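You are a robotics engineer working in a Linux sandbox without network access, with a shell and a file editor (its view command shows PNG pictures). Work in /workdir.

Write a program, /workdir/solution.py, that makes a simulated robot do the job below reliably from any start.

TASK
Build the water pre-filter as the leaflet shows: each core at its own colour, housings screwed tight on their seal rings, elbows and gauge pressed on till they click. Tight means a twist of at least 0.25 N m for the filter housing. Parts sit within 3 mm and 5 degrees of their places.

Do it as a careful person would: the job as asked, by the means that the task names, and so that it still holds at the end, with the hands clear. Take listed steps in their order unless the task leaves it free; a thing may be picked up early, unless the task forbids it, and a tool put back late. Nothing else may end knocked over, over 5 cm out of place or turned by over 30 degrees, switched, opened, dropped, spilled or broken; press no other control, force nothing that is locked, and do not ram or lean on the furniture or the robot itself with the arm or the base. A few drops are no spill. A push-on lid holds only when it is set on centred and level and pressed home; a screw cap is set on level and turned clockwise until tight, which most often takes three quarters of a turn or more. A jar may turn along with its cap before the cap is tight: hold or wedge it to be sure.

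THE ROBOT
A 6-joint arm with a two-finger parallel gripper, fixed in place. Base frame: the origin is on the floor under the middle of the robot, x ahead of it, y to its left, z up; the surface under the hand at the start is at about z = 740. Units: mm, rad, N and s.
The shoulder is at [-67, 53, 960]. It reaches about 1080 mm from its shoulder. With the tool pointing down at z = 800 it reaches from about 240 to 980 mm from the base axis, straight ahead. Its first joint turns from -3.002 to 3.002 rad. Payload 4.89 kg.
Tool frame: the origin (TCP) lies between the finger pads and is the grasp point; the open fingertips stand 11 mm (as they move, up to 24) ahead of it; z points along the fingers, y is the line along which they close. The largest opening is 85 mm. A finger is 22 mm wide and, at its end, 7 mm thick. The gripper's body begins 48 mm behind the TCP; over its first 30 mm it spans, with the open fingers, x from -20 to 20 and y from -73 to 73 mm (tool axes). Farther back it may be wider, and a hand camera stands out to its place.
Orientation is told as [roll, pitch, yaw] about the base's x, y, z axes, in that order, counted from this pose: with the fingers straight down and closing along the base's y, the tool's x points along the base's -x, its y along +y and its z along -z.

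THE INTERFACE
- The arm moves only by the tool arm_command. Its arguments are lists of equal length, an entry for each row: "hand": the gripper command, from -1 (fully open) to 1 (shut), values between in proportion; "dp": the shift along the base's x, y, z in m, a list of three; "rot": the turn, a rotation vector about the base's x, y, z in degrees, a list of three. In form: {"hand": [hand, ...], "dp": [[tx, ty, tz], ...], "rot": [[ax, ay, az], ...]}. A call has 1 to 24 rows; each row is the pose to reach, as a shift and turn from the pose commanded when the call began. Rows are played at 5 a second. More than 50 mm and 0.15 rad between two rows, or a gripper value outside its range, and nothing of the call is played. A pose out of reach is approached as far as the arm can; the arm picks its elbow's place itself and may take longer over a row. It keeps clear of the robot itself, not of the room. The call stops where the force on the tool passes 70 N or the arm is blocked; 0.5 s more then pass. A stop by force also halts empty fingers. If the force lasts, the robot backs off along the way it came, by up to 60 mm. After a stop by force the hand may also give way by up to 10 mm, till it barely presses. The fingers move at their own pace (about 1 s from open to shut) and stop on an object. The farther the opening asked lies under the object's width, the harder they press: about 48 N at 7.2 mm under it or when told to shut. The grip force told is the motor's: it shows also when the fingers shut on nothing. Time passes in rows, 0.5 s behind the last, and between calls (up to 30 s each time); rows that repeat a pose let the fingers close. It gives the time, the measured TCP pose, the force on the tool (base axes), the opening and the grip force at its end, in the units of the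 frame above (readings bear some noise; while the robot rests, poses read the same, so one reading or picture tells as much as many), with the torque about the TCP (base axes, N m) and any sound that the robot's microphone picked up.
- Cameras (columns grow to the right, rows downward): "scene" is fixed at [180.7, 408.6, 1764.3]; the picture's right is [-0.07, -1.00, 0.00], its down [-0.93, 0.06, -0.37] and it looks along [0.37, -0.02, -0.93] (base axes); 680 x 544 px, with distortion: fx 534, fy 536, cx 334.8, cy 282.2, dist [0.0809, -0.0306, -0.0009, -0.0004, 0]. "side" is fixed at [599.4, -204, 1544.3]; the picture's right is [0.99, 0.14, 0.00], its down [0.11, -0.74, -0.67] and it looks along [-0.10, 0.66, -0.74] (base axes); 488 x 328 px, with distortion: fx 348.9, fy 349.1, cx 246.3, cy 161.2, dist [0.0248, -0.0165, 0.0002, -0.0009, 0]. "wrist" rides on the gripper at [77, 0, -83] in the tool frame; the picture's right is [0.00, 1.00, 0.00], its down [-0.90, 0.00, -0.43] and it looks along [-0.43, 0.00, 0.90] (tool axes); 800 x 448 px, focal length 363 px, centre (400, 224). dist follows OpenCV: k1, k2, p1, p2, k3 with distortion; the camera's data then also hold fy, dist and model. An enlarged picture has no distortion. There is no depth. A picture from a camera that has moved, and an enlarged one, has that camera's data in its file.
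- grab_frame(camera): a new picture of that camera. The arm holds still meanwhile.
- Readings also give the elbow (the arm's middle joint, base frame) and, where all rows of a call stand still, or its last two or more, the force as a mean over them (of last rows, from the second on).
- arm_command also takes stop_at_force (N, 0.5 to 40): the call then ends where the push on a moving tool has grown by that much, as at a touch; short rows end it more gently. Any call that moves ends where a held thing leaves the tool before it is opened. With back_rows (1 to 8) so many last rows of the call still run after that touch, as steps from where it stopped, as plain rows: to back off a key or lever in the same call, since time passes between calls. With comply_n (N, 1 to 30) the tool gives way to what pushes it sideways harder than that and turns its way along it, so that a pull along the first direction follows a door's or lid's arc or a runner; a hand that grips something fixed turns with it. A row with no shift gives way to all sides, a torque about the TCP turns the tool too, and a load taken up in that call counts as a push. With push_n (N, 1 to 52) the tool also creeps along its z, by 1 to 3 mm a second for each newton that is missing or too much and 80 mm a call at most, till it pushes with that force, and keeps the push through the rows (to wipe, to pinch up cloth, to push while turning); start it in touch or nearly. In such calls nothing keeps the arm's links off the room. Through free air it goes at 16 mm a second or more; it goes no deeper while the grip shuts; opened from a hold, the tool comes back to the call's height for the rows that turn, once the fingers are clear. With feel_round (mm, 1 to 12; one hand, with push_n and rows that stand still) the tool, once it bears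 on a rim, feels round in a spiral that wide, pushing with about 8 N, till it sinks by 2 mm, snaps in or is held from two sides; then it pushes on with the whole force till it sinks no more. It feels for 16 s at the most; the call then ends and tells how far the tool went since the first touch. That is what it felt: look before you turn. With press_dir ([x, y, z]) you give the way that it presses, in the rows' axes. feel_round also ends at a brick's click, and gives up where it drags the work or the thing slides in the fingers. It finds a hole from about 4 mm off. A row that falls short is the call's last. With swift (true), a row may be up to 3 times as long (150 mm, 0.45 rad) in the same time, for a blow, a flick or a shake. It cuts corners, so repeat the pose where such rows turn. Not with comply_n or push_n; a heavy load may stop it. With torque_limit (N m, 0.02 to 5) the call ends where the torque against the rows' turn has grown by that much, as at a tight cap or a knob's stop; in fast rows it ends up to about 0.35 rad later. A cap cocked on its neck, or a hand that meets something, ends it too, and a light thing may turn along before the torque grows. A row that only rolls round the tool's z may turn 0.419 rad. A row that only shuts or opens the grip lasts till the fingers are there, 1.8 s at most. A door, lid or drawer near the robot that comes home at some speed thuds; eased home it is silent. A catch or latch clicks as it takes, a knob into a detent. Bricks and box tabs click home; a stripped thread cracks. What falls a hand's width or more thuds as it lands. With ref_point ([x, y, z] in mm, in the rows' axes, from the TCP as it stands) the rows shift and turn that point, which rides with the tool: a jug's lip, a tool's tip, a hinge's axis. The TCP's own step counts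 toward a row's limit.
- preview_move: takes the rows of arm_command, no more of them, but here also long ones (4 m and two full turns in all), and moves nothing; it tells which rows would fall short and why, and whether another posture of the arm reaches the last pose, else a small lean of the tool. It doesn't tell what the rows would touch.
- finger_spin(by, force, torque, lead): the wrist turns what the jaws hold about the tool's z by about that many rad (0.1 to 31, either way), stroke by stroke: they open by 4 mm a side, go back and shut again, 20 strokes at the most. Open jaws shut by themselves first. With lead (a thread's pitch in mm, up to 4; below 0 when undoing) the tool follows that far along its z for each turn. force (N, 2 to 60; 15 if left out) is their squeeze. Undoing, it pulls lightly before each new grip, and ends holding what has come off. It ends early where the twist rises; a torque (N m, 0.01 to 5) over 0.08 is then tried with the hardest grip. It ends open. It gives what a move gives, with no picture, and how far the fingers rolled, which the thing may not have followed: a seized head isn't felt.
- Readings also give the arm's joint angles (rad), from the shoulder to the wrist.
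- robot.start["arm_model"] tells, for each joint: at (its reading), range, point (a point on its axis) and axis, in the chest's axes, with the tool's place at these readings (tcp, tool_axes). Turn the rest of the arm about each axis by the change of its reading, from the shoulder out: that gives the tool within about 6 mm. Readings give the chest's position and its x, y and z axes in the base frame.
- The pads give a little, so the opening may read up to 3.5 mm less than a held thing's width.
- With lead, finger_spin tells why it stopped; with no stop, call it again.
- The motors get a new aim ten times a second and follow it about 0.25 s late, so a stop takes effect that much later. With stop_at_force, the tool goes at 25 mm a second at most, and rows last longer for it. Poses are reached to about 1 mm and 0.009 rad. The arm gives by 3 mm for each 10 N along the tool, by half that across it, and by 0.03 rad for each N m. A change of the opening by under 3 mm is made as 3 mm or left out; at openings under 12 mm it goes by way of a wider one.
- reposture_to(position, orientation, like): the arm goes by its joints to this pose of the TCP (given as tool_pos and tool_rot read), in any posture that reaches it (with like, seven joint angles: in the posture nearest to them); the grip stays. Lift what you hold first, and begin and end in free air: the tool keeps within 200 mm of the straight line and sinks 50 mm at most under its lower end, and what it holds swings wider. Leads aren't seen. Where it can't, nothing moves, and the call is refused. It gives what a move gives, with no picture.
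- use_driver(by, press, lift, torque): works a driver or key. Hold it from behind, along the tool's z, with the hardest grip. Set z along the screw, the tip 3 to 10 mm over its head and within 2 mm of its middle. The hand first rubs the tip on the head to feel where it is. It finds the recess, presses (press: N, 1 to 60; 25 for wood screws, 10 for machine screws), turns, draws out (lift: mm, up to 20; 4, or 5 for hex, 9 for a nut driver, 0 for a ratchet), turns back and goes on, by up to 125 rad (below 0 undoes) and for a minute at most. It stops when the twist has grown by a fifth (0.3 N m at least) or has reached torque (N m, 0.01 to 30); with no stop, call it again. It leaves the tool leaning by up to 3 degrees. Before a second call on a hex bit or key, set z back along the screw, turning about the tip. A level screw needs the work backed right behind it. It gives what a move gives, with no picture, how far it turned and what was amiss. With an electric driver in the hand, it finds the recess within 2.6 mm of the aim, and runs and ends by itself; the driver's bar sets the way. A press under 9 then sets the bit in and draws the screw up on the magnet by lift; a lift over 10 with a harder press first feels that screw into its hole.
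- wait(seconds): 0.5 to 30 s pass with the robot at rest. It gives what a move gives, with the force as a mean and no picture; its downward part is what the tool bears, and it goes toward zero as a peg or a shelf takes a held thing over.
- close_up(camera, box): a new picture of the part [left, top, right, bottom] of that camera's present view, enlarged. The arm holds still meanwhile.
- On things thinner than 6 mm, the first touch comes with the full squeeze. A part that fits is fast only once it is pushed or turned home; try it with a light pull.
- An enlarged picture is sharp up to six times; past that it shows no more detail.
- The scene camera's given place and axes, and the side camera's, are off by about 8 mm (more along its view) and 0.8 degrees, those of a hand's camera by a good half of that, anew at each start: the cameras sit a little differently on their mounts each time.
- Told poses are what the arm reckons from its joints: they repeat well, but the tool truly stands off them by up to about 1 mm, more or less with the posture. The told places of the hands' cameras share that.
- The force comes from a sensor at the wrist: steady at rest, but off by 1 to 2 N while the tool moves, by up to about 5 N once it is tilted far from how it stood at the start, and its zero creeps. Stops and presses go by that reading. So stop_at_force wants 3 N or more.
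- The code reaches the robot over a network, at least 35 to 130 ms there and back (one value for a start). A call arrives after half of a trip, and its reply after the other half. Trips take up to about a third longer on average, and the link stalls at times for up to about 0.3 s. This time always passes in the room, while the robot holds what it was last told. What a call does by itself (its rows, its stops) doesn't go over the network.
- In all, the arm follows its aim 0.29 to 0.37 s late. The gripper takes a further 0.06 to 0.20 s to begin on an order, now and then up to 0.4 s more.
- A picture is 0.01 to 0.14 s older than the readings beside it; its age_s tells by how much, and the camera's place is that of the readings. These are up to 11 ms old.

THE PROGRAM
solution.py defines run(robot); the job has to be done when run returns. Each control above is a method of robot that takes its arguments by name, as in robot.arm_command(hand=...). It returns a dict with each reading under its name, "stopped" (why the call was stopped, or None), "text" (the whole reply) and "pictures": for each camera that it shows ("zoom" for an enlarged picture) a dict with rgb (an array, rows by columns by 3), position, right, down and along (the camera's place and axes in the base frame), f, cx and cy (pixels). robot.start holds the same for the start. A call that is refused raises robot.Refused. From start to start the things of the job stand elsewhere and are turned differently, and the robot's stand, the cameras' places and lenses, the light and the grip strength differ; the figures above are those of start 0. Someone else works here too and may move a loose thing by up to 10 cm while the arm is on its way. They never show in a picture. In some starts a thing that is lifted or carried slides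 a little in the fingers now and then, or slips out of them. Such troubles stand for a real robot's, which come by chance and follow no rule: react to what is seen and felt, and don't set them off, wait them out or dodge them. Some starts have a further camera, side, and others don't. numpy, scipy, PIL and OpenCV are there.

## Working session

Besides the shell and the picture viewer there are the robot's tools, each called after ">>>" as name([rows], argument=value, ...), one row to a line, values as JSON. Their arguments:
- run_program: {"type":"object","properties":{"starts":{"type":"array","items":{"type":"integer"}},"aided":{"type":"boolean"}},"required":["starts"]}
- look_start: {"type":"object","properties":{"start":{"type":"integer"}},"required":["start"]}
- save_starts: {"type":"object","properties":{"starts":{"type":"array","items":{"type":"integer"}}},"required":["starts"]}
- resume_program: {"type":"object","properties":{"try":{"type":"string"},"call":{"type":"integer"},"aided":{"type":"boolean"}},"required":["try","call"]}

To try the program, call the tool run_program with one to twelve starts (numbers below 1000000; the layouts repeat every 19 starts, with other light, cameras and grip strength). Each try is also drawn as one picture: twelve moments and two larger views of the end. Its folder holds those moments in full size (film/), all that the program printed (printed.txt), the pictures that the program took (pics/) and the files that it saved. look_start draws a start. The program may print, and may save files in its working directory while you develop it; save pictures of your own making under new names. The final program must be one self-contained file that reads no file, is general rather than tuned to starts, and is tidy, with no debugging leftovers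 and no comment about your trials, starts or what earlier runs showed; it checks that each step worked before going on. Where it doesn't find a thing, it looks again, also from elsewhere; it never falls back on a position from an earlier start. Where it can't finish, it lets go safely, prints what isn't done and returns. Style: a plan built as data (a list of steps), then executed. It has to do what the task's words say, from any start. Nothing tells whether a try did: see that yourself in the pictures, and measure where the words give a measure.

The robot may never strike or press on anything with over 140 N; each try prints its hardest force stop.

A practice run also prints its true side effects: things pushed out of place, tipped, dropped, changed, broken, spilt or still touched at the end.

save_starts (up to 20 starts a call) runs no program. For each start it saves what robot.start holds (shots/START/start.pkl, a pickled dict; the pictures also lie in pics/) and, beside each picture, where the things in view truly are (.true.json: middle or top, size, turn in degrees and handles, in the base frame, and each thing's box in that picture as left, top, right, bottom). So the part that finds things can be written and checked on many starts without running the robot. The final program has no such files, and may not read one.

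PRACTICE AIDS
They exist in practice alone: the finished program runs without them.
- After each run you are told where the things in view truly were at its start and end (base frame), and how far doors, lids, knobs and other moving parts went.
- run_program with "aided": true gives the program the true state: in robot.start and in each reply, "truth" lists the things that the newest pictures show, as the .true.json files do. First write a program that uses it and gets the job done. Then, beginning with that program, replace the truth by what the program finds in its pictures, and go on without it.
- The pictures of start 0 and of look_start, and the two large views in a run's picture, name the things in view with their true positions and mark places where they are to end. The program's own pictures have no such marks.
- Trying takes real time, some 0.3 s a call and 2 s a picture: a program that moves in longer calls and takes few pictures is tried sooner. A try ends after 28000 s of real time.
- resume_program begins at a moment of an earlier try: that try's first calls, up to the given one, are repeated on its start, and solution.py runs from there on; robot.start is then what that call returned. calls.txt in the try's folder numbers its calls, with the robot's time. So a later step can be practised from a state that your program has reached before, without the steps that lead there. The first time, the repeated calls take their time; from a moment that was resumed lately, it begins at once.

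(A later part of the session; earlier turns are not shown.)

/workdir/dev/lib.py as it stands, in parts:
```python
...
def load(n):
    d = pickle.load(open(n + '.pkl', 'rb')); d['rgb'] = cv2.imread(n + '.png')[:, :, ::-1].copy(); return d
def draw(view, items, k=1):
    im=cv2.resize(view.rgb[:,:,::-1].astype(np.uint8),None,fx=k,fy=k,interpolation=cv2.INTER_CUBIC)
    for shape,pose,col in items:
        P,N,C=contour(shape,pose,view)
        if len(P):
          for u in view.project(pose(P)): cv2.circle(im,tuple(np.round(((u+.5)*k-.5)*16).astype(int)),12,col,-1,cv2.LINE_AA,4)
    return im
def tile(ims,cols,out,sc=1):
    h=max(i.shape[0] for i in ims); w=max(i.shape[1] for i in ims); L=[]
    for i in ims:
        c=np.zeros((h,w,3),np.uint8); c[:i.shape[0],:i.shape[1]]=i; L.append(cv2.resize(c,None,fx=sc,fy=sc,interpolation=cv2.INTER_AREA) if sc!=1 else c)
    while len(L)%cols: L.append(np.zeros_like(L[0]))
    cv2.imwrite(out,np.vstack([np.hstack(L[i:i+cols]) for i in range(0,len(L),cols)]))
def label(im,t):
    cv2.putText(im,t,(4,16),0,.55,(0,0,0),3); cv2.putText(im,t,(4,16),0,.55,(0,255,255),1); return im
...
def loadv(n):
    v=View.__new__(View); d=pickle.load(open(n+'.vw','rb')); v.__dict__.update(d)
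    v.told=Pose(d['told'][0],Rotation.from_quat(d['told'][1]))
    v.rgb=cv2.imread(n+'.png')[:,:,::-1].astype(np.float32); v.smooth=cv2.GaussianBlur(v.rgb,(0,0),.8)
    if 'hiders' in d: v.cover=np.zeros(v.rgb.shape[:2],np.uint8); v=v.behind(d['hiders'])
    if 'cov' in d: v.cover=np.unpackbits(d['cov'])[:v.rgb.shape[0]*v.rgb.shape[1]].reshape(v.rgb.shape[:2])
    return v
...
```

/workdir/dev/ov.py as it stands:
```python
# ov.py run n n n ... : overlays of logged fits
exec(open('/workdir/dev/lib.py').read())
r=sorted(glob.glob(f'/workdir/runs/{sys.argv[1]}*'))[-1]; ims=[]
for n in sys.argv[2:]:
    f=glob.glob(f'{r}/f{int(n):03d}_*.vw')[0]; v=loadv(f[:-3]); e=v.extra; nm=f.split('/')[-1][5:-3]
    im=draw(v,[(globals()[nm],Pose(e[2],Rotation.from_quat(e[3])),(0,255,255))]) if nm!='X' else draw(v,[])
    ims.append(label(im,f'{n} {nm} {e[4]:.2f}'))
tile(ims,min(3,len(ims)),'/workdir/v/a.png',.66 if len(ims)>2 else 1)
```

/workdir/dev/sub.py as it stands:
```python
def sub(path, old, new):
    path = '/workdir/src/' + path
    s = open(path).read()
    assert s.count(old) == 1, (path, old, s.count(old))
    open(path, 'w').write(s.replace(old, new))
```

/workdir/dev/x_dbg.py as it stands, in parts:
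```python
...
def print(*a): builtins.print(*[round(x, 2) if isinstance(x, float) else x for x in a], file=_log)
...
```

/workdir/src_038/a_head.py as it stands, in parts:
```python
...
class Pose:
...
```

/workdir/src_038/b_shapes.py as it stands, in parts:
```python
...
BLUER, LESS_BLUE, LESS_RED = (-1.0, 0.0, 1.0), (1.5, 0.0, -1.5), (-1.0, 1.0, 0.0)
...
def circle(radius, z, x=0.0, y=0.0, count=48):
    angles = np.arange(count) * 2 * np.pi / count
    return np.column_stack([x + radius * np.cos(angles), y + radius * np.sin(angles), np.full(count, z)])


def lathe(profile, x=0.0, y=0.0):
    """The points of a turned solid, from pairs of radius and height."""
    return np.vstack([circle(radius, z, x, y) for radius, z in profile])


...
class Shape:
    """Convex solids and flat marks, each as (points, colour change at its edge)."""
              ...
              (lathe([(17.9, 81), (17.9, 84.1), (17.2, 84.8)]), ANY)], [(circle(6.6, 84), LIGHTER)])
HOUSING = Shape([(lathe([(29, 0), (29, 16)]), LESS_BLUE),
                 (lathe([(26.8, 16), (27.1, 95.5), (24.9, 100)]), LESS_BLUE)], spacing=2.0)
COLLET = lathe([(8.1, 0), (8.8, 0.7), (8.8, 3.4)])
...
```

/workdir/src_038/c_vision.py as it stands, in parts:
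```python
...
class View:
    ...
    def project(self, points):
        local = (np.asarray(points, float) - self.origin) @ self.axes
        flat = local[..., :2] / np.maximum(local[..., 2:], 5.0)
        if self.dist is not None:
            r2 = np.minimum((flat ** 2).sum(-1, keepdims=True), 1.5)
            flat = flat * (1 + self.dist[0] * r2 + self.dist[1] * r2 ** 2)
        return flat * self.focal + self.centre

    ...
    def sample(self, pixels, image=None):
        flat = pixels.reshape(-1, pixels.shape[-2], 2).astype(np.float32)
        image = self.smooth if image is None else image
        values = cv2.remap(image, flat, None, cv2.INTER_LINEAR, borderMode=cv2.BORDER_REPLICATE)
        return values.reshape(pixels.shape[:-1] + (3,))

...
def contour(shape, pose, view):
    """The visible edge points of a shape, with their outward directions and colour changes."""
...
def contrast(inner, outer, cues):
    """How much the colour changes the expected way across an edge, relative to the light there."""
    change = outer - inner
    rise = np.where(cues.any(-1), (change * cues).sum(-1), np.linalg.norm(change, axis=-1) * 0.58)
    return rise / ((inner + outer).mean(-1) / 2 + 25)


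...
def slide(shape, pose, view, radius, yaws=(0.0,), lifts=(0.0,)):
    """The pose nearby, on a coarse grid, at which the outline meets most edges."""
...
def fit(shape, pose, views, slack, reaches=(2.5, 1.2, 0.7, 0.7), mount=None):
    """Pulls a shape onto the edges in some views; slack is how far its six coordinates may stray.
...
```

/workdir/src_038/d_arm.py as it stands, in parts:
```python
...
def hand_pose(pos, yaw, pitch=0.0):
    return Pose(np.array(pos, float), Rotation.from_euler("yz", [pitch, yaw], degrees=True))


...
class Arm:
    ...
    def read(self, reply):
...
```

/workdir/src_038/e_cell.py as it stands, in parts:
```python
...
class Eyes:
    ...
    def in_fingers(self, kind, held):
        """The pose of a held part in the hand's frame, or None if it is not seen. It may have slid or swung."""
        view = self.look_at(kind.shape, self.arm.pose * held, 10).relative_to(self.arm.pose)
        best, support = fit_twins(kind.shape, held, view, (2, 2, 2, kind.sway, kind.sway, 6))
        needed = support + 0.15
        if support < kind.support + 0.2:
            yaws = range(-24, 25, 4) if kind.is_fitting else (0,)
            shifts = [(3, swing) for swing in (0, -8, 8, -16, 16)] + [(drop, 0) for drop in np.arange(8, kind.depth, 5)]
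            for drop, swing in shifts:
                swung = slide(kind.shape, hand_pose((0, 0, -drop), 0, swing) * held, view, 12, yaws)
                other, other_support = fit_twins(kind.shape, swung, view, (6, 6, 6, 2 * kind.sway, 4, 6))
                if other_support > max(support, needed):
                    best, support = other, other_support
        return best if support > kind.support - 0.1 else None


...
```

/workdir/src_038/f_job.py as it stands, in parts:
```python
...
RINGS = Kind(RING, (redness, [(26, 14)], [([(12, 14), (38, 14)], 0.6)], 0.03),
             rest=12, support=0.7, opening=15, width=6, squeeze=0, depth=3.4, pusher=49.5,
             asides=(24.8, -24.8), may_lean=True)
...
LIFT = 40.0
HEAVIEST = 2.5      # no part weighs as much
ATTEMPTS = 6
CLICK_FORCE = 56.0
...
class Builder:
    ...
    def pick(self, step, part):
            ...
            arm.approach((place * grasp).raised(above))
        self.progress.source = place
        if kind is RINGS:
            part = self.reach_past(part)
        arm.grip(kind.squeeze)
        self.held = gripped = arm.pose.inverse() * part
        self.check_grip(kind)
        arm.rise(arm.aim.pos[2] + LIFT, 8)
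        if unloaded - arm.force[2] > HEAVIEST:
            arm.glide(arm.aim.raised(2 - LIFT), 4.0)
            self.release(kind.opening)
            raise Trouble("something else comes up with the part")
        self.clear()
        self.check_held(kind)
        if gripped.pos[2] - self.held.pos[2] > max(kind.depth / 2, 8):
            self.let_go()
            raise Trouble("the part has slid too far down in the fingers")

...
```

```bash
cd /workdir; grep -B7 -A3 TROUBLE runs/038_start59/log.txt | cut -c1-170; echo; grep -B6 -A3 TROUBLE runs/038_start64/log.txt | cut -c1-170;  echo; grep -A60 "== pressure" runs/038_start65/log.txt | awk '!/GAUGE/ || /sup (0.9|1.0|0.8[5-9])/' | cut -c1-170 | head -24; sed -n 518,528p runs/038_start65/calls.txt | tr '\n' ';'
```

```text
  on (array([-0.62,  1.17, -0.78]), 1.4, 0.5) click False
Done: black core
== housing over the white core t 427.6 call 220
   f078_HOUSING fit_twins sup 0.15 [208.73 765.1  743.95] d [-0.38 -1.77 -0.05] yaw -1.0 tilt 0.0
   f079_HOUSING fit_twins sup 0.66 [862.38 399.51 744.01] d [1.12 0.9  0.01] yaw 2.6 tilt 0.7
   f080_HOUSING fit_twins sup 0.69 [862.32 399.45 744.39] d [-0.06 -0.06  0.38] yaw 3.2 tilt 0.8
   f081_HOUSING fit_twins sup 0.10 [863.67 394.95 744.21] d [-0.35  0.21 -0.17] yaw 2.0 tilt 0.0
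!! TROUBLE ('the part is no longer where it was',) call 233
   f082_HOUSING fit_twins sup 0.54 [758.29 398.25 741.99] d [ 1.38 -1.77 -2.01] yaw -6.0 tilt 0.7
   f083_HOUSING fit_twins sup 0.75 [756.12 398.26 744.34] d [-0.17 -0.98  2.35] yaw -7.0 tilt 0.6
   f084_HOUSING fit_twins sup 0.70 [756.   398.11 744.18] d [ 0.73  0.71 -0.16] yaw -4.7 tilt 0.6
--
   f136_HOUSING fit_twins sup 0.59 [  -0.83   -0.13 -104.23] d [-0.75  0.1   0.33] yaw -18.8 tilt 6.0
   f137_HOUSING fit_twins sup 0.70 [  -2.66    0.17 -109.41] d [-0.87  1.26  0.15] yaw -21.3 tilt 7.0
   f138_HOUSING fit_twins sup 0.35 [ -14.88   -1.55 -115.71] d [-1.08  0.38 -1.15] yaw -24.4 tilt 8.5
   f139_HOUSING fit_twins sup 0.35 [ -14.18   -1.51 -119.08] d [-1.25  1.28  0.48] yaw -24.8 tilt 7.8
  held [  -2.66    0.17 -109.41] [ -2.3    6.63 -21.47] op 56.7 26.9
   f140_MANIFOLD match_manifold sup 0.95 [516.04 541.49 740.2 ] d [-0.09 -0.35  0.2 ] yaw -167.1 tilt 0.1
  # 396 stopped in row 8: the force on the tool changed by as much as was aske heard None [434.4, 533.9, 967.8] F [0.2, 0.3, -1.3] op 56.7
!! TROUBLE ('the hand met something on its way down',) call 396
   f141_HOUSING fit_twins sup 0.57 [  -2.36    1.04 -108.95] d [0.31 0.86 0.46] yaw -26.1 tilt 7.0
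   f142_HOUSING fit_twins sup 0.71 [   2.1    -0.2  -109.66] d [ 0.47 -0.38  2.75] yaw -18.6 tilt 3.6
   f143_HOUSING fit_twins sup 0.37 [  17.6     3.49 -114.37] d [-0.14  0.75 -2.66] yaw -18.7 tilt 0.8

  on (array([-0.08, -0.27, -0.55]), 0.2, -0.7) click False
Done: black core
== housing over the white core t 382.5 call 214
   f073_HOUSING fit_twins sup 0.68 [729.03 389.3  745.05] d [ 1.02 -0.26  1.05] yaw -1.1 tilt 0.7
   f074_HOUSING fit_twins sup 0.76 [728.74 389.39 745.38] d [-0.29  0.09  0.33] yaw 3.8 tilt 0.7
   f075_HOUSING fit_twins sup 0.08 [731.12 384.08 745.55] d [-1.05  0.69  0.17] yaw 0.2 tilt 0.0
!! TROUBLE ('the part is no longer where it was',) call 225
   f076_HOUSING fit_twins sup 0.49 [624.   384.15 744.38] d [0.57 2.36 0.38] yaw 0.6 tilt 1.1
   f077_HOUSING fit_twins sup 0.69 [622.88 384.8  744.42] d [-0.12  0.65  0.04] yaw 5.3 tilt 0.5
   f078_HOUSING fit_twins sup 0.62 [623.49 384.57 742.67] d [ 0.61 -0.23 -1.75] yaw -0.8 tilt 0.4

== pressure gauge t 990.8 call 509
   f142_GAUGE fit_twins sup 0.92 [665.85 243.12 744.51] d [-0.23  0.09  0.51] yaw -45.1 tilt 0.1
   f147_GAUGE fit_twins sup 0.91 [665.94 243.58 744.19] d [ 0.09  0.06 -0.32] yaw -45.0 tilt 0.1
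  # 524 stopped in row 7: the held thing left the tool; the commanded pose is  heard None [666.3, 243.6, 827.4] F [-0.1, 1.1, -0.7] op 1.2
  weight -0.09
!! TROUBLE ('the part is not in the fingers',) call 526
  release foot 160.49 F [ 0.   0.9 -0.4]
   f157_GAUGE fit_twins sup 0.94 [666.54 244.06 743.51] d [ 0.38 -0.27 -0.49] yaw -49.5 tilt 0.5
   f162_GAUGE fit_twins sup 0.87 [666.27 244.24 744.24] d [-0.27  0.19  0.72] yaw -49.5 tilt 0.3
   f167_GAUGE fit_twins sup 0.87 [666.29 244.57 744.06] d [ 0.02 -0.04 -0.18] yaw -49.5 tilt 0.1
  weight -0.03
   f172_GAUGE fit_twins sup 0.99 [ -0.08   1.17 -44.38] d [ 0.34  0.94 -0.43] yaw -45.0 tilt 0.5
   f175_GAUGE fit_twins sup 0.85 [ -0.01   1.13 -44.42] d [ 0.07 -0.03 -0.04] yaw -18.1 tilt 0.5
  held [ -0.08   1.17 -44.38] [ -0.52   0.15 -44.99] op 37.8 57.9
   f177_GAUGE fit_twins sup 0.99 [ -0.2    1.18 -44.27] d [-0.12  0.01  0.11] yaw -45.0 tilt 0.6
   f180_GAUGE fit_twins sup 0.86 [ -0.12   1.15 -44.3 ] d [ 0.08 -0.03 -0.03] yaw -18.1 tilt 0.5
  held [ -0.2    1.18 -44.27] [ -0.57   0.18 -45.  ] op 37.8 57.7
   f182_MANIFOLD match_manifold sup 1.00 [532.55 432.18 740.21] d [0.76 0.13 0.21] yaw -117.4 tilt 0.0
   f183_GAUGE fit_twins sup 0.99 [ -0.12   1.19 -44.35] d [ 0.08  0.01 -0.08] yaw -45.0 tilt 0.6
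   f186_GAUGE fit_twins sup 0.85 [ -0.03   1.16 -44.37] d [ 0.09 -0.03 -0.03] yaw -18.1 tilt 0.5
  held [ -0.12   1.19 -44.35] [ -0.53   0.18 -45.  ] op 37.8 57.3
   f188_MANIFOLD match_manifold sup 1.00 [532.49 432.26 739.97] d [-0.69 -0.54 -0.03] yaw -117.6 tilt 0.0
  # 555 stopped in row 24: the force on the tool changed by as much as was ask heard None [554.5, 576.4, 825.9] F [-0.1, 0.8, 0.9] op 37.8
  # 556 stopped in row 12: it sank and bears again, or is held from two sides; heard None [555.4, 574.6, 813.0] F [-0.3, 0.5, 0.4] op 37.8
518 1004.3 s arm_command;519 1009.4 s arm_command;520 1009.4 s close_up;521 1010.8 s arm_command;522 1012.9 s arm_command;523 1014.3 s arm_command;524 1015.9 s arm_command;525 1017.2 s arm_command;526 1019.6 s arm_command;527 1020.6 s arm_command;528 1021.5 s arm_command;
```

```bash
cd /workdir; grep -A42 "== housing over the black" runs/038_start59/log.txt | cut -c1-150; python dev/ov.py 038_start59 80 81 130 137 142 140
```

```text
== housing over the black core t 768.9 call 367
   f114_HOUSING fit_twins sup 0.13 [312.25 644.15 744.08] d [-0.77  1.86  0.08] yaw -2.2 tilt 0.1
   f115_HOUSING fit_twins sup 0.16 [208.97 765.68 743.81] d [-0.56 -1.28 -0.19] yaw 0.3 tilt 0.2
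   f116_HOUSING fit_twins sup 0.11 [314.51 647.29 743.77] d [ 0.52  0.07 -0.23] yaw 2.8 tilt 0.1
   f117_HOUSING fit_twins sup 0.53 [844.89 465.76 741.99] d [ 2.56  1.37 -2.01] yaw 0.8 tilt 0.6
   f118_HOUSING fit_twins sup 0.73 [842.78 464.28 744.79] d [-2.12  0.52  2.79] yaw 0.2 tilt 0.7
   f119_HOUSING fit_twins sup 0.68 [843.   464.15 743.83] d [ 1.51  0.3  -0.95] yaw 0.8 tilt 0.5
  weight 1.24
   f120_HOUSING fit_twins sup 0.61 [-10.36   0.63 -96.56] d [ 0.23  0.1  -0.98] yaw -22.5 tilt 6.0
   f121_HOUSING fit_twins sup 0.41 [ -8.47  -2.03 -98.03] d [0.41 0.01 0.55] yaw -23.4 tilt 5.1
   f122_HOUSING fit_twins sup 0.41 [ -3.49   2.86 -98.79] d [-4.59 -1.1   0.33] yaw -23.6 tilt 1.2
   f123_HOUSING fit_twins sup 0.35 [-13.74   2.05 -95.92] d [ 3.19 -1.06  0.26] yaw -18.3 tilt 9.8
   f124_HOUSING fit_twins sup 0.33 [  11.21    6.78 -100.39] d [ 0.19  1.96 -2.59] yaw -11.0 tilt 8.6
   f125_HOUSING fit_twins sup 0.43 [-20.88  -0.48 -92.12] d [ 6.22 -1.01 -0.16] yaw -16.3 tilt 12.1
   f126_HOUSING fit_twins sup 0.41 [  -2.94    3.24 -100.76] d [-0.06 -0.72  2.82] yaw -16.9 tilt 2.7
   f127_HOUSING fit_twins sup 0.27 [   1.3     6.45 -107.98] d [-0.1   0.77  0.59] yaw -21.4 tilt 5.2
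   f128_HOUSING fit_twins sup 0.28 [   1.09    6.27 -111.53] d [-0.32 -0.27  2.05] yaw -19.8 tilt 5.2
   f129_HOUSING fit_twins sup 0.33 [   2.44    6.09 -115.23] d [ 1.03 -0.45  3.35] yaw -18.6 tilt 3.6
  held [-10.36   0.63 -96.56] [ -1.93   5.7  -22.61] op 56.7 26.5
   f130_HOUSING fit_twins sup 0.48 [-10.49   0.76 -96.55] d [-0.13  0.13  0.  ] yaw -23.2 tilt 6.0
   f131_HOUSING fit_twins sup 0.66 [  -4.52    0.14 -103.39] d [ 1.56 -0.5  -3.83] yaw -21.4 tilt 9.0
   f132_HOUSING fit_twins sup 0.39 [   3.17    4.17 -100.34] d [ 0.85  0.11 -0.28] yaw -16.9 tilt 2.9
   f133_HOUSING fit_twins sup 0.41 [-18.94  -1.64 -94.87] d [-2.95  0.3   2.3 ] yaw -21.5 tilt 15.0
   f134_HOUSING fit_twins sup 0.69 [  5.03  -0.38 -99.86] d [-1.33 -1.02 -1.19] yaw -27.1 tilt 7.9
   f135_HOUSING fit_twins sup 0.40 [-22.37  -0.63 -92.69] d [ 3.92 -2.12  0.27] yaw -14.9 tilt 16.0
   f136_HOUSING fit_twins sup 0.59 [  -0.83   -0.13 -104.23] d [-0.75  0.1   0.33] yaw -18.8 tilt 6.0
   f137_HOUSING fit_twins sup 0.70 [  -2.66    0.17 -109.41] d [-0.87  1.26  0.15] yaw -21.3 tilt 7.0
   f138_HOUSING fit_twins sup 0.35 [ -14.88   -1.55 -115.71] d [-1.08  0.38 -1.15] yaw -24.4 tilt 8.5
   f139_HOUSING fit_twins sup 0.35 [ -14.18   -1.51 -119.08] d [-1.25  1.28  0.48] yaw -24.8 tilt 7.8
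  held [  -2.66    0.17 -109.41] [ -2.3    6.63 -21.47] op 56.7 26.9
   f140_MANIFOLD match_manifold sup 0.95 [516.04 541.49 740.2 ] d [-0.09 -0.35  0.2 ] yaw -167.1 tilt 0.1
  # 396 stopped in row 8: the force on the tool changed by as much as was aske heard None [434.4, 533.9, 967.8] F [0.2, 0.3, -1.3] op 56.7
!! TROUBLE ('the hand met something on its way down',) call 396
   f141_HOUSING fit_twins sup 0.57 [  -2.36    1.04 -108.95] d [0.31 0.86 0.46] yaw -26.1 tilt 7.0
   f142_HOUSING fit_twins sup 0.71 [   2.1    -0.2  -109.66] d [ 0.47 -0.38  2.75] yaw -18.6 tilt 3.6
   f143_HOUSING fit_twins sup 0.37 [  17.6     3.49 -114.37] d [-0.14  0.75 -2.66] yaw -18.7 tilt 0.8
   f144_HOUSING fit_twins sup 0.44 [  -5.65    0.06 -108.91] d [ 1.07 -0.11  2.06] yaw -19.4 tilt 10.8
   f145_HOUSING fit_twins sup 0.37 [  16.57    1.26 -110.51] d [-1.6   1.08 -1.6 ] yaw -19.4 tilt 6.6
   f146_HOUSING fit_twins sup 0.26 [ -20.18    2.62 -106.35] d [1.39 0.73 1.09] yaw -24.3 tilt 20.5
   f147_HOUSING fit_twins sup 0.56 [   6.73    0.6  -112.52] d [-0.9  -0.43  4.89] yaw -19.6 tilt 2.4
   f148_HOUSING fit_twins sup 0.27 [   5.51   -8.06 -121.93] d [3.03 0.34 0.48] yaw -22.5 tilt 5.4
   f149_HOUSING fit_twins sup 0.30 [  -7.57    7.51 -132.92] d [-0.62  1.33 -5.51] yaw -24.0 tilt 10.8
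   f150_HOUSING fit_twins sup 0.31 [  -8.15    7.11 -134.13] d [-2.05  0.07 -1.72] yaw -19.7 tilt 12.4
```

View /workdir/v/a.png

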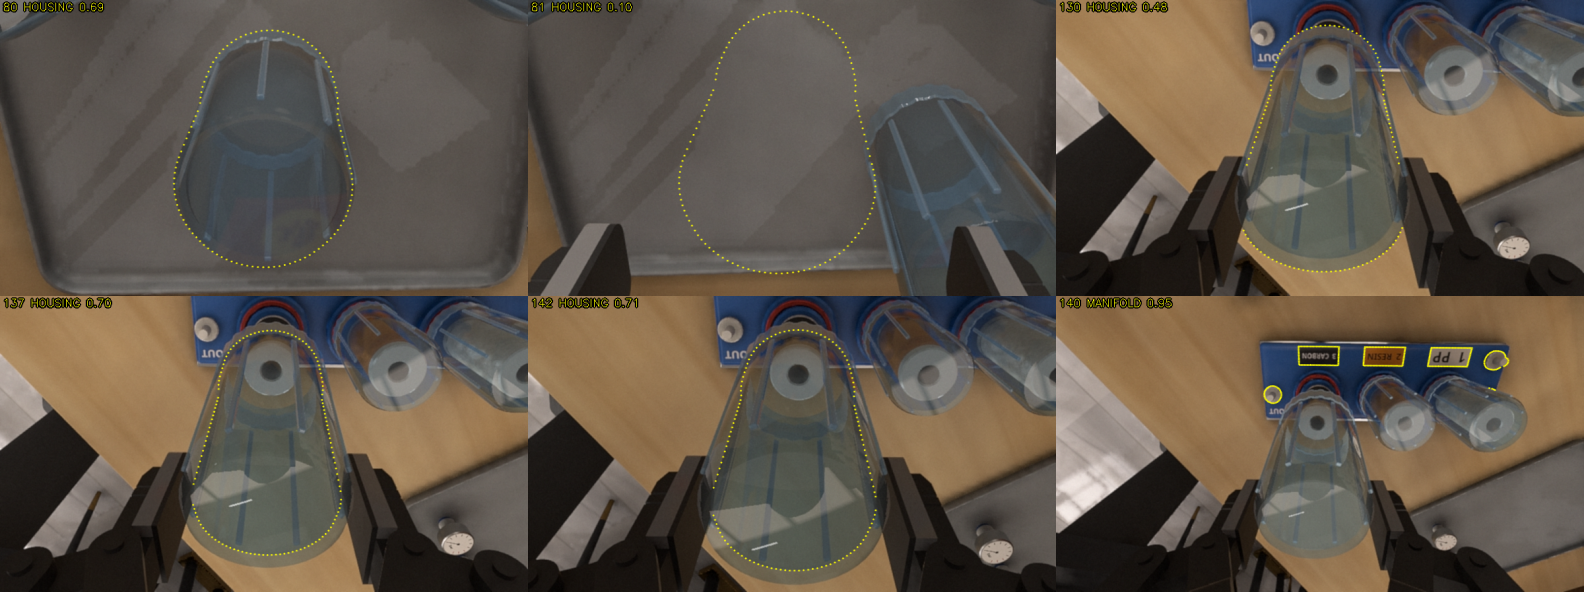

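```bash
cd /workdir; cat > dev/t23.py <<'EOF'
exec(open('/workdir/dev/lib.py').read())
import re
S=[]
for r in sorted(glob.glob('runs/038_*')):
    L=open(r+'/log.txt').read().split('\n')
    for i,l in enumerate(L):
        if 'HOUSING' in l and L[i-1].startswith('  weight'):
            v=loadv(r+'/'+l.split()[0]); e=v.extra; S.append((v,Pose(e[2],Rotation.from_quat(e[3])),e[4]))
print(len(S), np.round([s[2] for s in S],2))
def resp(v,P,sh,sel):
    pts,n,c=contour(sh,P,v); k=sel(pts)
    if k.sum()==0: return np.nan
    px=v.project(P(pts[k])); n=n[k]
    return np.mean(np.tanh(contrast(v.sample(px-1.5*n),v.sample(px+1.5*n),c[k])/.15))
for nm,sel in (('side 20-50',lambda p:(p[:,2]>20)&(p[:,2]<50)),('side 50-90',lambda p:(p[:,2]>50)&(p[:,2]<90))):
    print(nm,' '.join(f"{r:.1f}:{np.nanmean([resp(v,P,Shape([(lathe([(r,0),(r,96)]),LESS_BLUE)]),sel) for v,P,s in S]):.2f}" for r in np.arange(22,29,.4)))
for r in (22,23,24,24.5):
  print('top',r,' '.join(f"{z:.0f}:{np.nanmean([resp(v,P,Shape([(lathe([(24.3,0),(24.3,z-(24.3-r)-.01),(r,z)]),LESS_BLUE)]),lambda p:p[:,2]>88) for v,P,s in S]):.2f}" for z in np.arange(92,104,1)))
print('foot',' '.join(f"{r:.1f}:{np.nanmean([resp(v,P,Shape([(lathe([(r,0),(r,96)]),LESS_BLUE)]),lambda p:p[:,2]<.1) for v,P,s in S]):.2f}" for r in np.arange(22,31,.5)))
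ims=[draw(v,[(HOUSING,P,(0,255,255))]) for v,P,s in S[::8]]
tile(ims,2,'v/a.png',.9)
EOF
python dev/t23.py
```

```text
30 [0.88 0.61 0.7  0.92 0.64 0.81 0.64 0.77 0.61 0.85 0.6  0.7  0.61 0.76 0.63 0.88 0.63 0.8  0.86 0.57 0.71 0.88 0.74 0.65 0.65 0.64 0.7  0.88 0.6  0.72]
side 20-50 22.0:0.12 22.4:0.16 22.8:0.16 23.2:0.10 23.6:-0.04 24.0:-0.17 24.4:-0.13 24.8:0.03 25.2:0.17 25.6:0.23 26.0:0.20 26.4:0.06 26.8:-0.15 27.2:-0.34 27.6:-0.37 28.0:-0.13 28.4:0.35 28.8:0.67
side 50-90 22.0:-0.02 22.4:0.04 22.8:0.11 23.2:0.16 23.6:0.21 24.0:0.20 24.4:0.17 24.8:0.09 25.2:0.08 25.6:0.08 26.0:0.04 26.4:-0.00 26.8:-0.06 27.2:-0.09 27.6:-0.09 28.0:-0.03 28.4:0.27 28.8:0.53
top 22 92:0.03 93:0.03 94:0.03 95:0.11 96:0.25 97:0.57 98:0.15 99:0.01 100:0.01 101:0.00 102:0.42 103:0.65
top 23 92:0.03 93:0.03 94:0.11 95:0.25 96:0.55 97:0.20 98:0.01 99:0.01 100:-0.00 101:0.36 102:0.75 103:0.23
top 24 92:0.03 93:0.10 94:0.25 95:0.51 96:0.26 97:0.01 98:0.01 99:-0.00 100:0.26 101:0.81 102:0.24 103:0.06
top 24.5 92:0.05 93:0.17 94:0.31 95:0.49 96:0.04 97:0.00 98:0.00 99:-0.03 100:0.77 101:0.59 102:0.08 103:0.02
foot 22.0:0.07 22.5:-0.06 23.0:-0.20 23.5:-0.35 24.0:-0.41 24.5:-0.32 25.0:-0.14 25.5:0.00 26.0:0.05 26.5:0.07 27.0:0.06 27.5:0.07 28.0:0.23 28.5:0.51 29.0:0.60 29.5:0.44 30.0:0.19 30.5:0.04
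```

View /workdir/v/a.png

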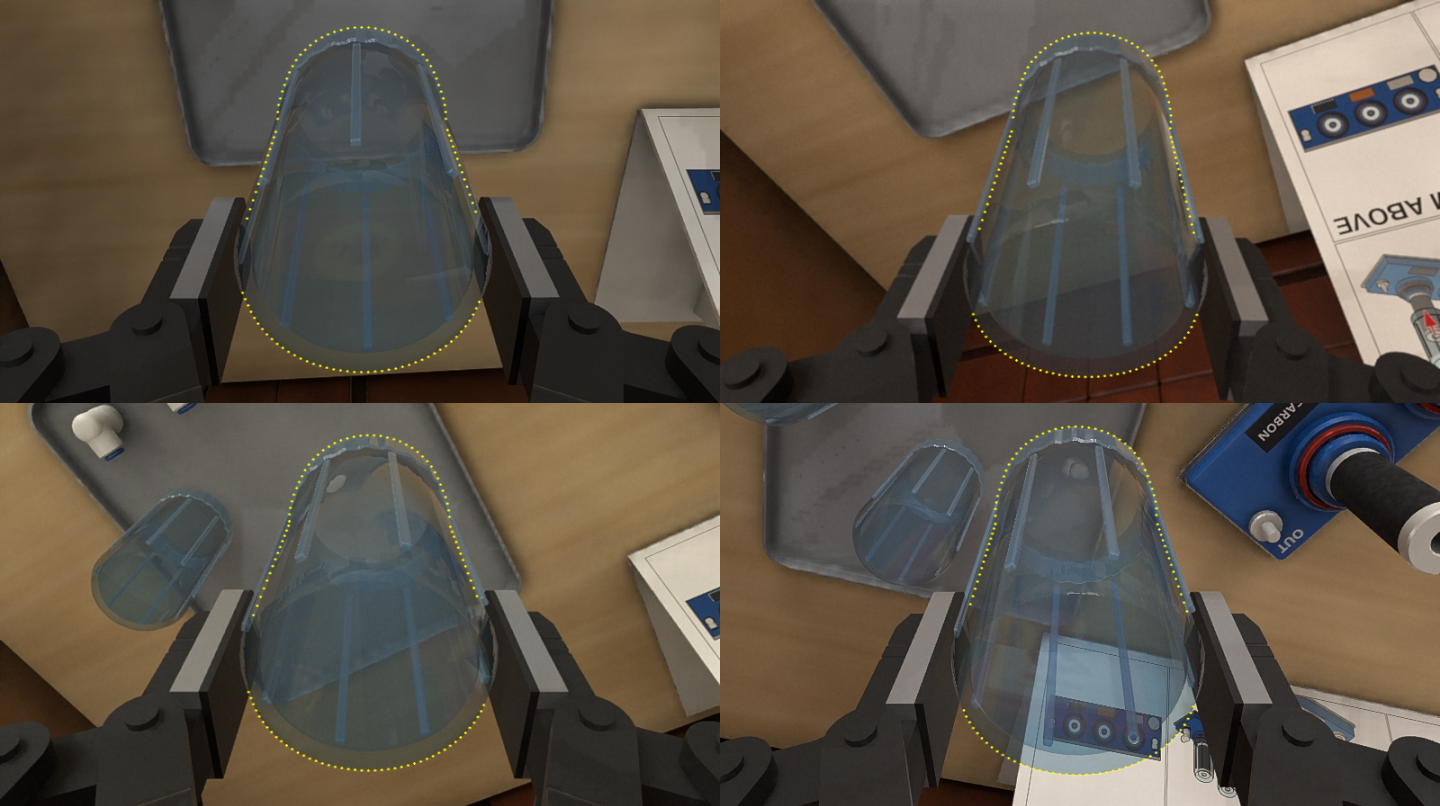

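```bash
cd /workdir; cat > dev/t24.py <<'EOF'
exec(open('/workdir/dev/lib.py').read())
from multiprocessing import Pool
T=[];H=[];F=[]
for r in sorted(glob.glob('runs/038_*')):
    L=open(r+'/log.txt').read().split('\n')
    for i,l in enumerate(L):
        if 'HOUSING' in l:
            f=r+'/'+l.split()[0]; e=pickle.load(open(f+'.vw','rb'))['extra']
            if e[5][0]==5: (T if e[4]>.45 else F).append(f)
            elif e[5][0]==2: H.append(f)
A=(lathe([(29, 0), (29, 16)]), LESS_BLUE)
def mk(side,inner):
    s=[A,(lathe([(26.8, 16), (27.1, 95.5), (24.9, 100)]), LESS_BLUE)]
    if side: s.append((lathe([(side,20),(side,88)]),LESS_BLUE))
    return Shape(s,[(circle(23.6,95.6),LESS_BLUE)] if inner==1 else [(lathe([(23.6,60),(23.6,95.6)]),LESS_BLUE)] if inner==2 else [],2.0)
V={'old':mk(0,0),'in':mk(0,1),'in2':mk(0,2),'rib':mk(28.6,0),'rib+in':mk(28.6,1)}
def one(f):
    v=loadv(f); e=v.extra; P=Pose(e[2],Rotation.from_quat(e[3])); out=[]
    for k,sh in V.items():
        Q,s=fit(sh,Pose(e[0],Rotation.from_quat(e[1])),[v],e[5]); worst=0
        if f in H:
            for drop,swing in [(3, s_) for s_ in (0, -8, 8, -16, 16)] + [(d, 0) for d in np.arange(8, 24, 5)]:
                R,s2=fit(sh,slide(sh,hand_pose((0,0,-drop),0,swing)*Q,v,12),[v],(6,6,6,.2,4,6))
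                if np.linalg.norm(R.pos-Q.pos)>4: worst=max(worst,s2)
        out.append((s,worst,np.linalg.norm((Q.pos-P.pos)[:2]),Q.pos[2]-P.pos[2]))
    return out
with Pool(8) as p:
    for nm,S in (('tray',T),('false',F),('held',H)):
        R=np.array(p.map(one,S)); print(nm,len(S))
        for i,k in enumerate(V): print(f'  {k:7s} sup min {R[:,i,0].min():.2f} mean {R[:,i,0].mean():.2f} max {R[:,i,0].max():.2f} margin min {(R[:,i,0]-R[:,i,1]).min():.2f} mean {(R[:,i,0]-R[:,i,1]).mean():.2f} dxy {R[:,i,2].mean():.2f} dz {R[:,i,3].mean():.2f}')
EOF
nproc; time python dev/t24.py
```

```text
2
tray 94
  old     sup min 0.49 mean 0.72 max 0.88 margin min 0.49 mean 0.72 dxy 0.00 dz 0.00
  in      sup min 0.37 mean 0.60 max 0.77 margin min 0.37 mean 0.60 dxy 0.19 dz -0.47
  in2     sup min 0.35 mean 0.54 max 0.72 margin min 0.35 mean 0.54 dxy 0.20 dz -0.32
  rib     sup min 0.59 mean 0.82 max 0.97 margin min 0.59 mean 0.82 dxy 0.38 dz -0.55
  rib+in  sup min 0.44 mean 0.65 max 0.85 margin min 0.44 mean 0.65 dxy 0.35 dz -0.63
false 11
  old     sup min 0.08 mean 0.14 max 0.21 margin min 0.08 mean 0.14 dxy 0.00 dz 0.00
  in      sup min 0.05 mean 0.10 max 0.14 margin min 0.05 mean 0.10 dxy 1.03 dz -0.06
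  in2     sup min 0.04 mean 0.10 max 0.14 margin min 0.04 mean 0.10 dxy 1.23 dz -0.08
  rib     sup min 0.10 mean 0.15 max 0.22 margin min 0.10 mean 0.15 dxy 1.03 dz 0.08
  rib+in  sup min 0.06 mean 0.10 max 0.14 margin min 0.06 mean 0.10 dxy 1.36 dz 0.04
held 61
  old     sup min 0.37 mean 0.70 max 0.92 margin min -0.36 mean 0.07 dxy 0.00 dz 0.00
  in      sup min 0.38 mean 0.60 max 0.76 margin min -0.22 mean 0.04 dxy 0.17 dz 0.06
  in2     sup min 0.36 mean 0.59 max 0.73 margin min -0.21 mean 0.05 dxy 0.36 dz 0.26
  rib     sup min 0.52 mean 0.78 max 0.99 margin min -0.20 mean 0.14 dxy 0.62 dz 0.08
  rib+in  sup min 0.27 mean 0.64 max 0.79 margin min -0.23 mean 0.07 dxy 0.57 dz 0.10
real	0m57.577s
user	1m48.090s
sys	0m4.737s
```

```bash
cd /workdir; cat > dev/t25.py <<'EOF'
exec(open('/workdir/dev/t24.py').read().split('def one')[0])
sh=mk(28.5,0)
def one(f):
    v=loadv(f); e=v.extra
    Q,s=fit(sh,Pose(e[0],Rotation.from_quat(e[1])),[v],e[5]); worst=(0,Q)
    for drop,swing in [(3, s_) for s_ in (0, -8, 8, -16, 16)] + [(d, 0) for d in np.arange(8, 24, 5)]:
        R,s2=fit(sh,slide(sh,hand_pose((0,0,-drop),0,swing)*Q,v,12),[v],(6,6,6,.2,4,6))
        if np.linalg.norm(R.pos-Q.pos)>4 and s2>worst[0]: worst=(s2,R)
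    return f,s,worst[0],Q,worst[1]
with Pool(2) as p: R=sorted(p.map(one,H),key=lambda r:r[1]-r[2])
ims=[]
for f,s,w,Q,W in R[:9]:
    print(f,round(s,2),round(w,2),Q.pos,round(Q.tilt,1),W.pos,round(W.tilt,1))
    ims.append(label(draw(loadv(f),[(sh,Q,(0,255,255)),(sh,W,(0,0,255))]),f[5:-8]+f' {s:.2f} {w:.2f}'))
tile(ims[:6],3,'v/a.png',.66)
EOF
python dev/t25.py
```

```text
runs/038_start59/f095_HOUSING 0.52 0.69 [ -0.65  -0.13 -97.34] 0.1 [  8.54   0.06 -97.7 ] 8.5
runs/038_start60/f083_HOUSING 0.63 0.7 [  1.91  -1.45 -96.65] 0.1 [  6.58  -1.36 -98.46] 1.9
runs/038_start59/f141_HOUSING 0.57 0.64 [   2.03    0.43 -112.46] 7.0 [   7.32   -0.31 -113.65] 3.3
runs/038_start56/f083_HOUSING 0.64 0.7 [ -0.43   0.6  -97.46] 0.3 [  8.11   0.31 -96.14] 6.8
runs/038_start57/f107_HOUSING 0.66 0.7 [  0.59  -0.99 -95.7 ] 0.1 [   2.41   -2.05 -104.19] 2.1
runs/038_start66/f093_HOUSING 0.72 0.76 [ -0.31   0.19 -96.22] 0.2 [  8.89   0.74 -98.54] 4.7
runs/038_start69/f084_HOUSING 0.68 0.71 [  1.78  -0.83 -96.52] 0.3 [ 10.41  -0.84 -95.59] 7.1
runs/038_start66/f092_HOUSING 0.74 0.75 [ -0.31   0.24 -96.12] 0.2 [   6.39    0.66 -106.54] 0.1
runs/038_start67/f097_HOUSING 0.64 0.65 [ -0.03   0.72 -95.71] 0.3 [  4.47   0.46 -97.28] 2.2
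```

View /workdir/v/a.png

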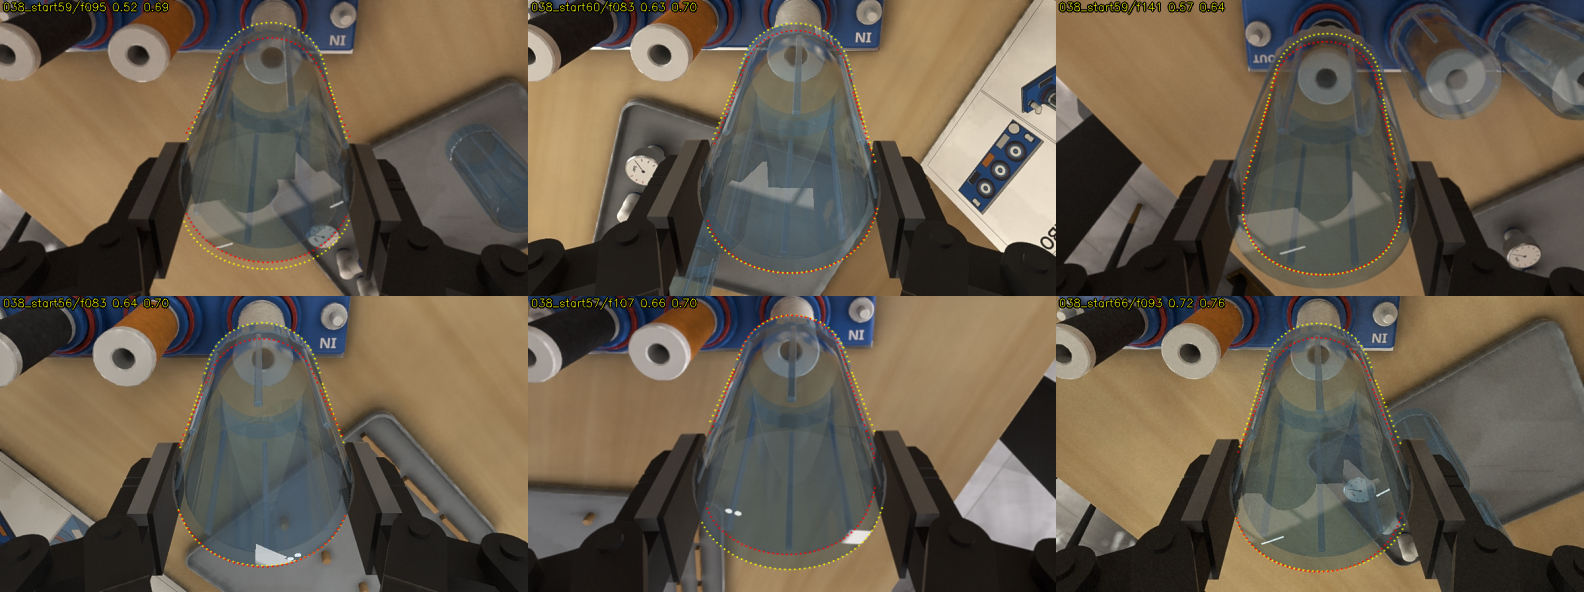

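```bash
cd /workdir; cat > /tmp/e3.py <<'EOF'
exec(open('/workdir/dev/sub.py').read())
sub('b_shapes.py', '''HOUSING = Shape([(lathe([(29, 0), (29, 16)]), LESS_BLUE),
''', '''HOUSING = Shape([(lathe([(29, 0), (29, 16)]), LESS_BLUE), (lathe([(28.5, 20), (28.5, 88)]), LESS_BLUE),
''')
sub('e_cell.py', 'needed = support + 0.15', 'needed = support + 0.22')
sub('f_job.py', '''        if unloaded - arm.force[2] > HEAVIEST:
''', '''        if kind is RINGS and unloaded - arm.force[2] > 2.3:    # a slat of the tray is pinched with it
''')
sub('f_job.py', '''HEAVIEST = 2.5      # no part weighs as much
''', '')
EOF
python /tmp/e3.py; dev/build.sh dev/x_dbg.py
cat > dev/sm.sh <<'EOF'
#!/bin/bash
# short summary: troubles and slides
cd /workdir; for d in runs/$1*; do echo "## ${d#runs/} done=$(grep -c '^Done' $d/log.txt) $(tail -1 $d/calls.txt | cut -d' ' -f1,2)"; python - $d <<'PY'
import sys,re
k='';z0=None
for l in open(sys.argv[1]+'/log.txt'):
    if l.startswith('=='): k=' '.join(l.split()[1:-4])[:24]; z0=None
    if l.startswith('  weight'): z0=None
    if re.search('TROUBLE|left the tool|thud|Stopped|crack|Traceback|not clear',l): print('  ',k,':',re.sub(r'\s+',' ',l.replace('; the commanded pose is',''))[:150])
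    if l.startswith('  held'):
        p=[float(x) for x in re.findall(r'-?\d+\.?\d*',l)[:5]]
        nom={'seal':-18.5,'whit':-77.5,'oran':-77.5,'blac':-77.5,'hous':-96.5,'elbo':-42,'pres':-44}[k[:4]]
        if z0 is None: z0=nom
        if z0-p[2]>2.8: print('  ',k,': slid %.1f'%(z0-p[2]),p[3:5],'(first look)'*(z0==nom))
        z0=p[2]
PY
done
EOF
chmod +x dev/sm.sh; dev/sm.sh 038
```

```text
## 038_start56 done=12 522 1036.7
## 038_start57 done=12 547 1112.2
## 038_start59 done=12 606 1266.3
   housing over the white c : !! TROUBLE ('the part is no longer where it was',) call 233 
   housing over the black c : slid 12.8 [-2.3, 6.63] 
   housing over the black c : !! TROUBLE ('the hand met something on its way down',) call 396 
## 038_start60 done=12 540 1098.7
## 038_start64 done=12 546 1063.7
   housing over the white c : !! TROUBLE ('the part is no longer where it was',) call 225 
## 038_start65 done=12 577 1102.4
   pressure gauge :  # 524 stopped in row 7: the held thing left the tool heard None [666.3, 243.6, 827.4] F [-0.1, 1.1, -0.7] op 1.2 
   pressure gauge : !! TROUBLE ('the part is not in the fingers',) call 526 
## 038_start66 done=12 546 1086.2
## 038_start67 done=12 540 1047.6
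## 038_start68 done=12 532 1053.5
   black core : slid 3.7 [0.21, 0.11] (first look)
## 038_start69 done=12 549 1135.6
   pressure gauge : slid 4.8 [-0.4, 0.32] 
```

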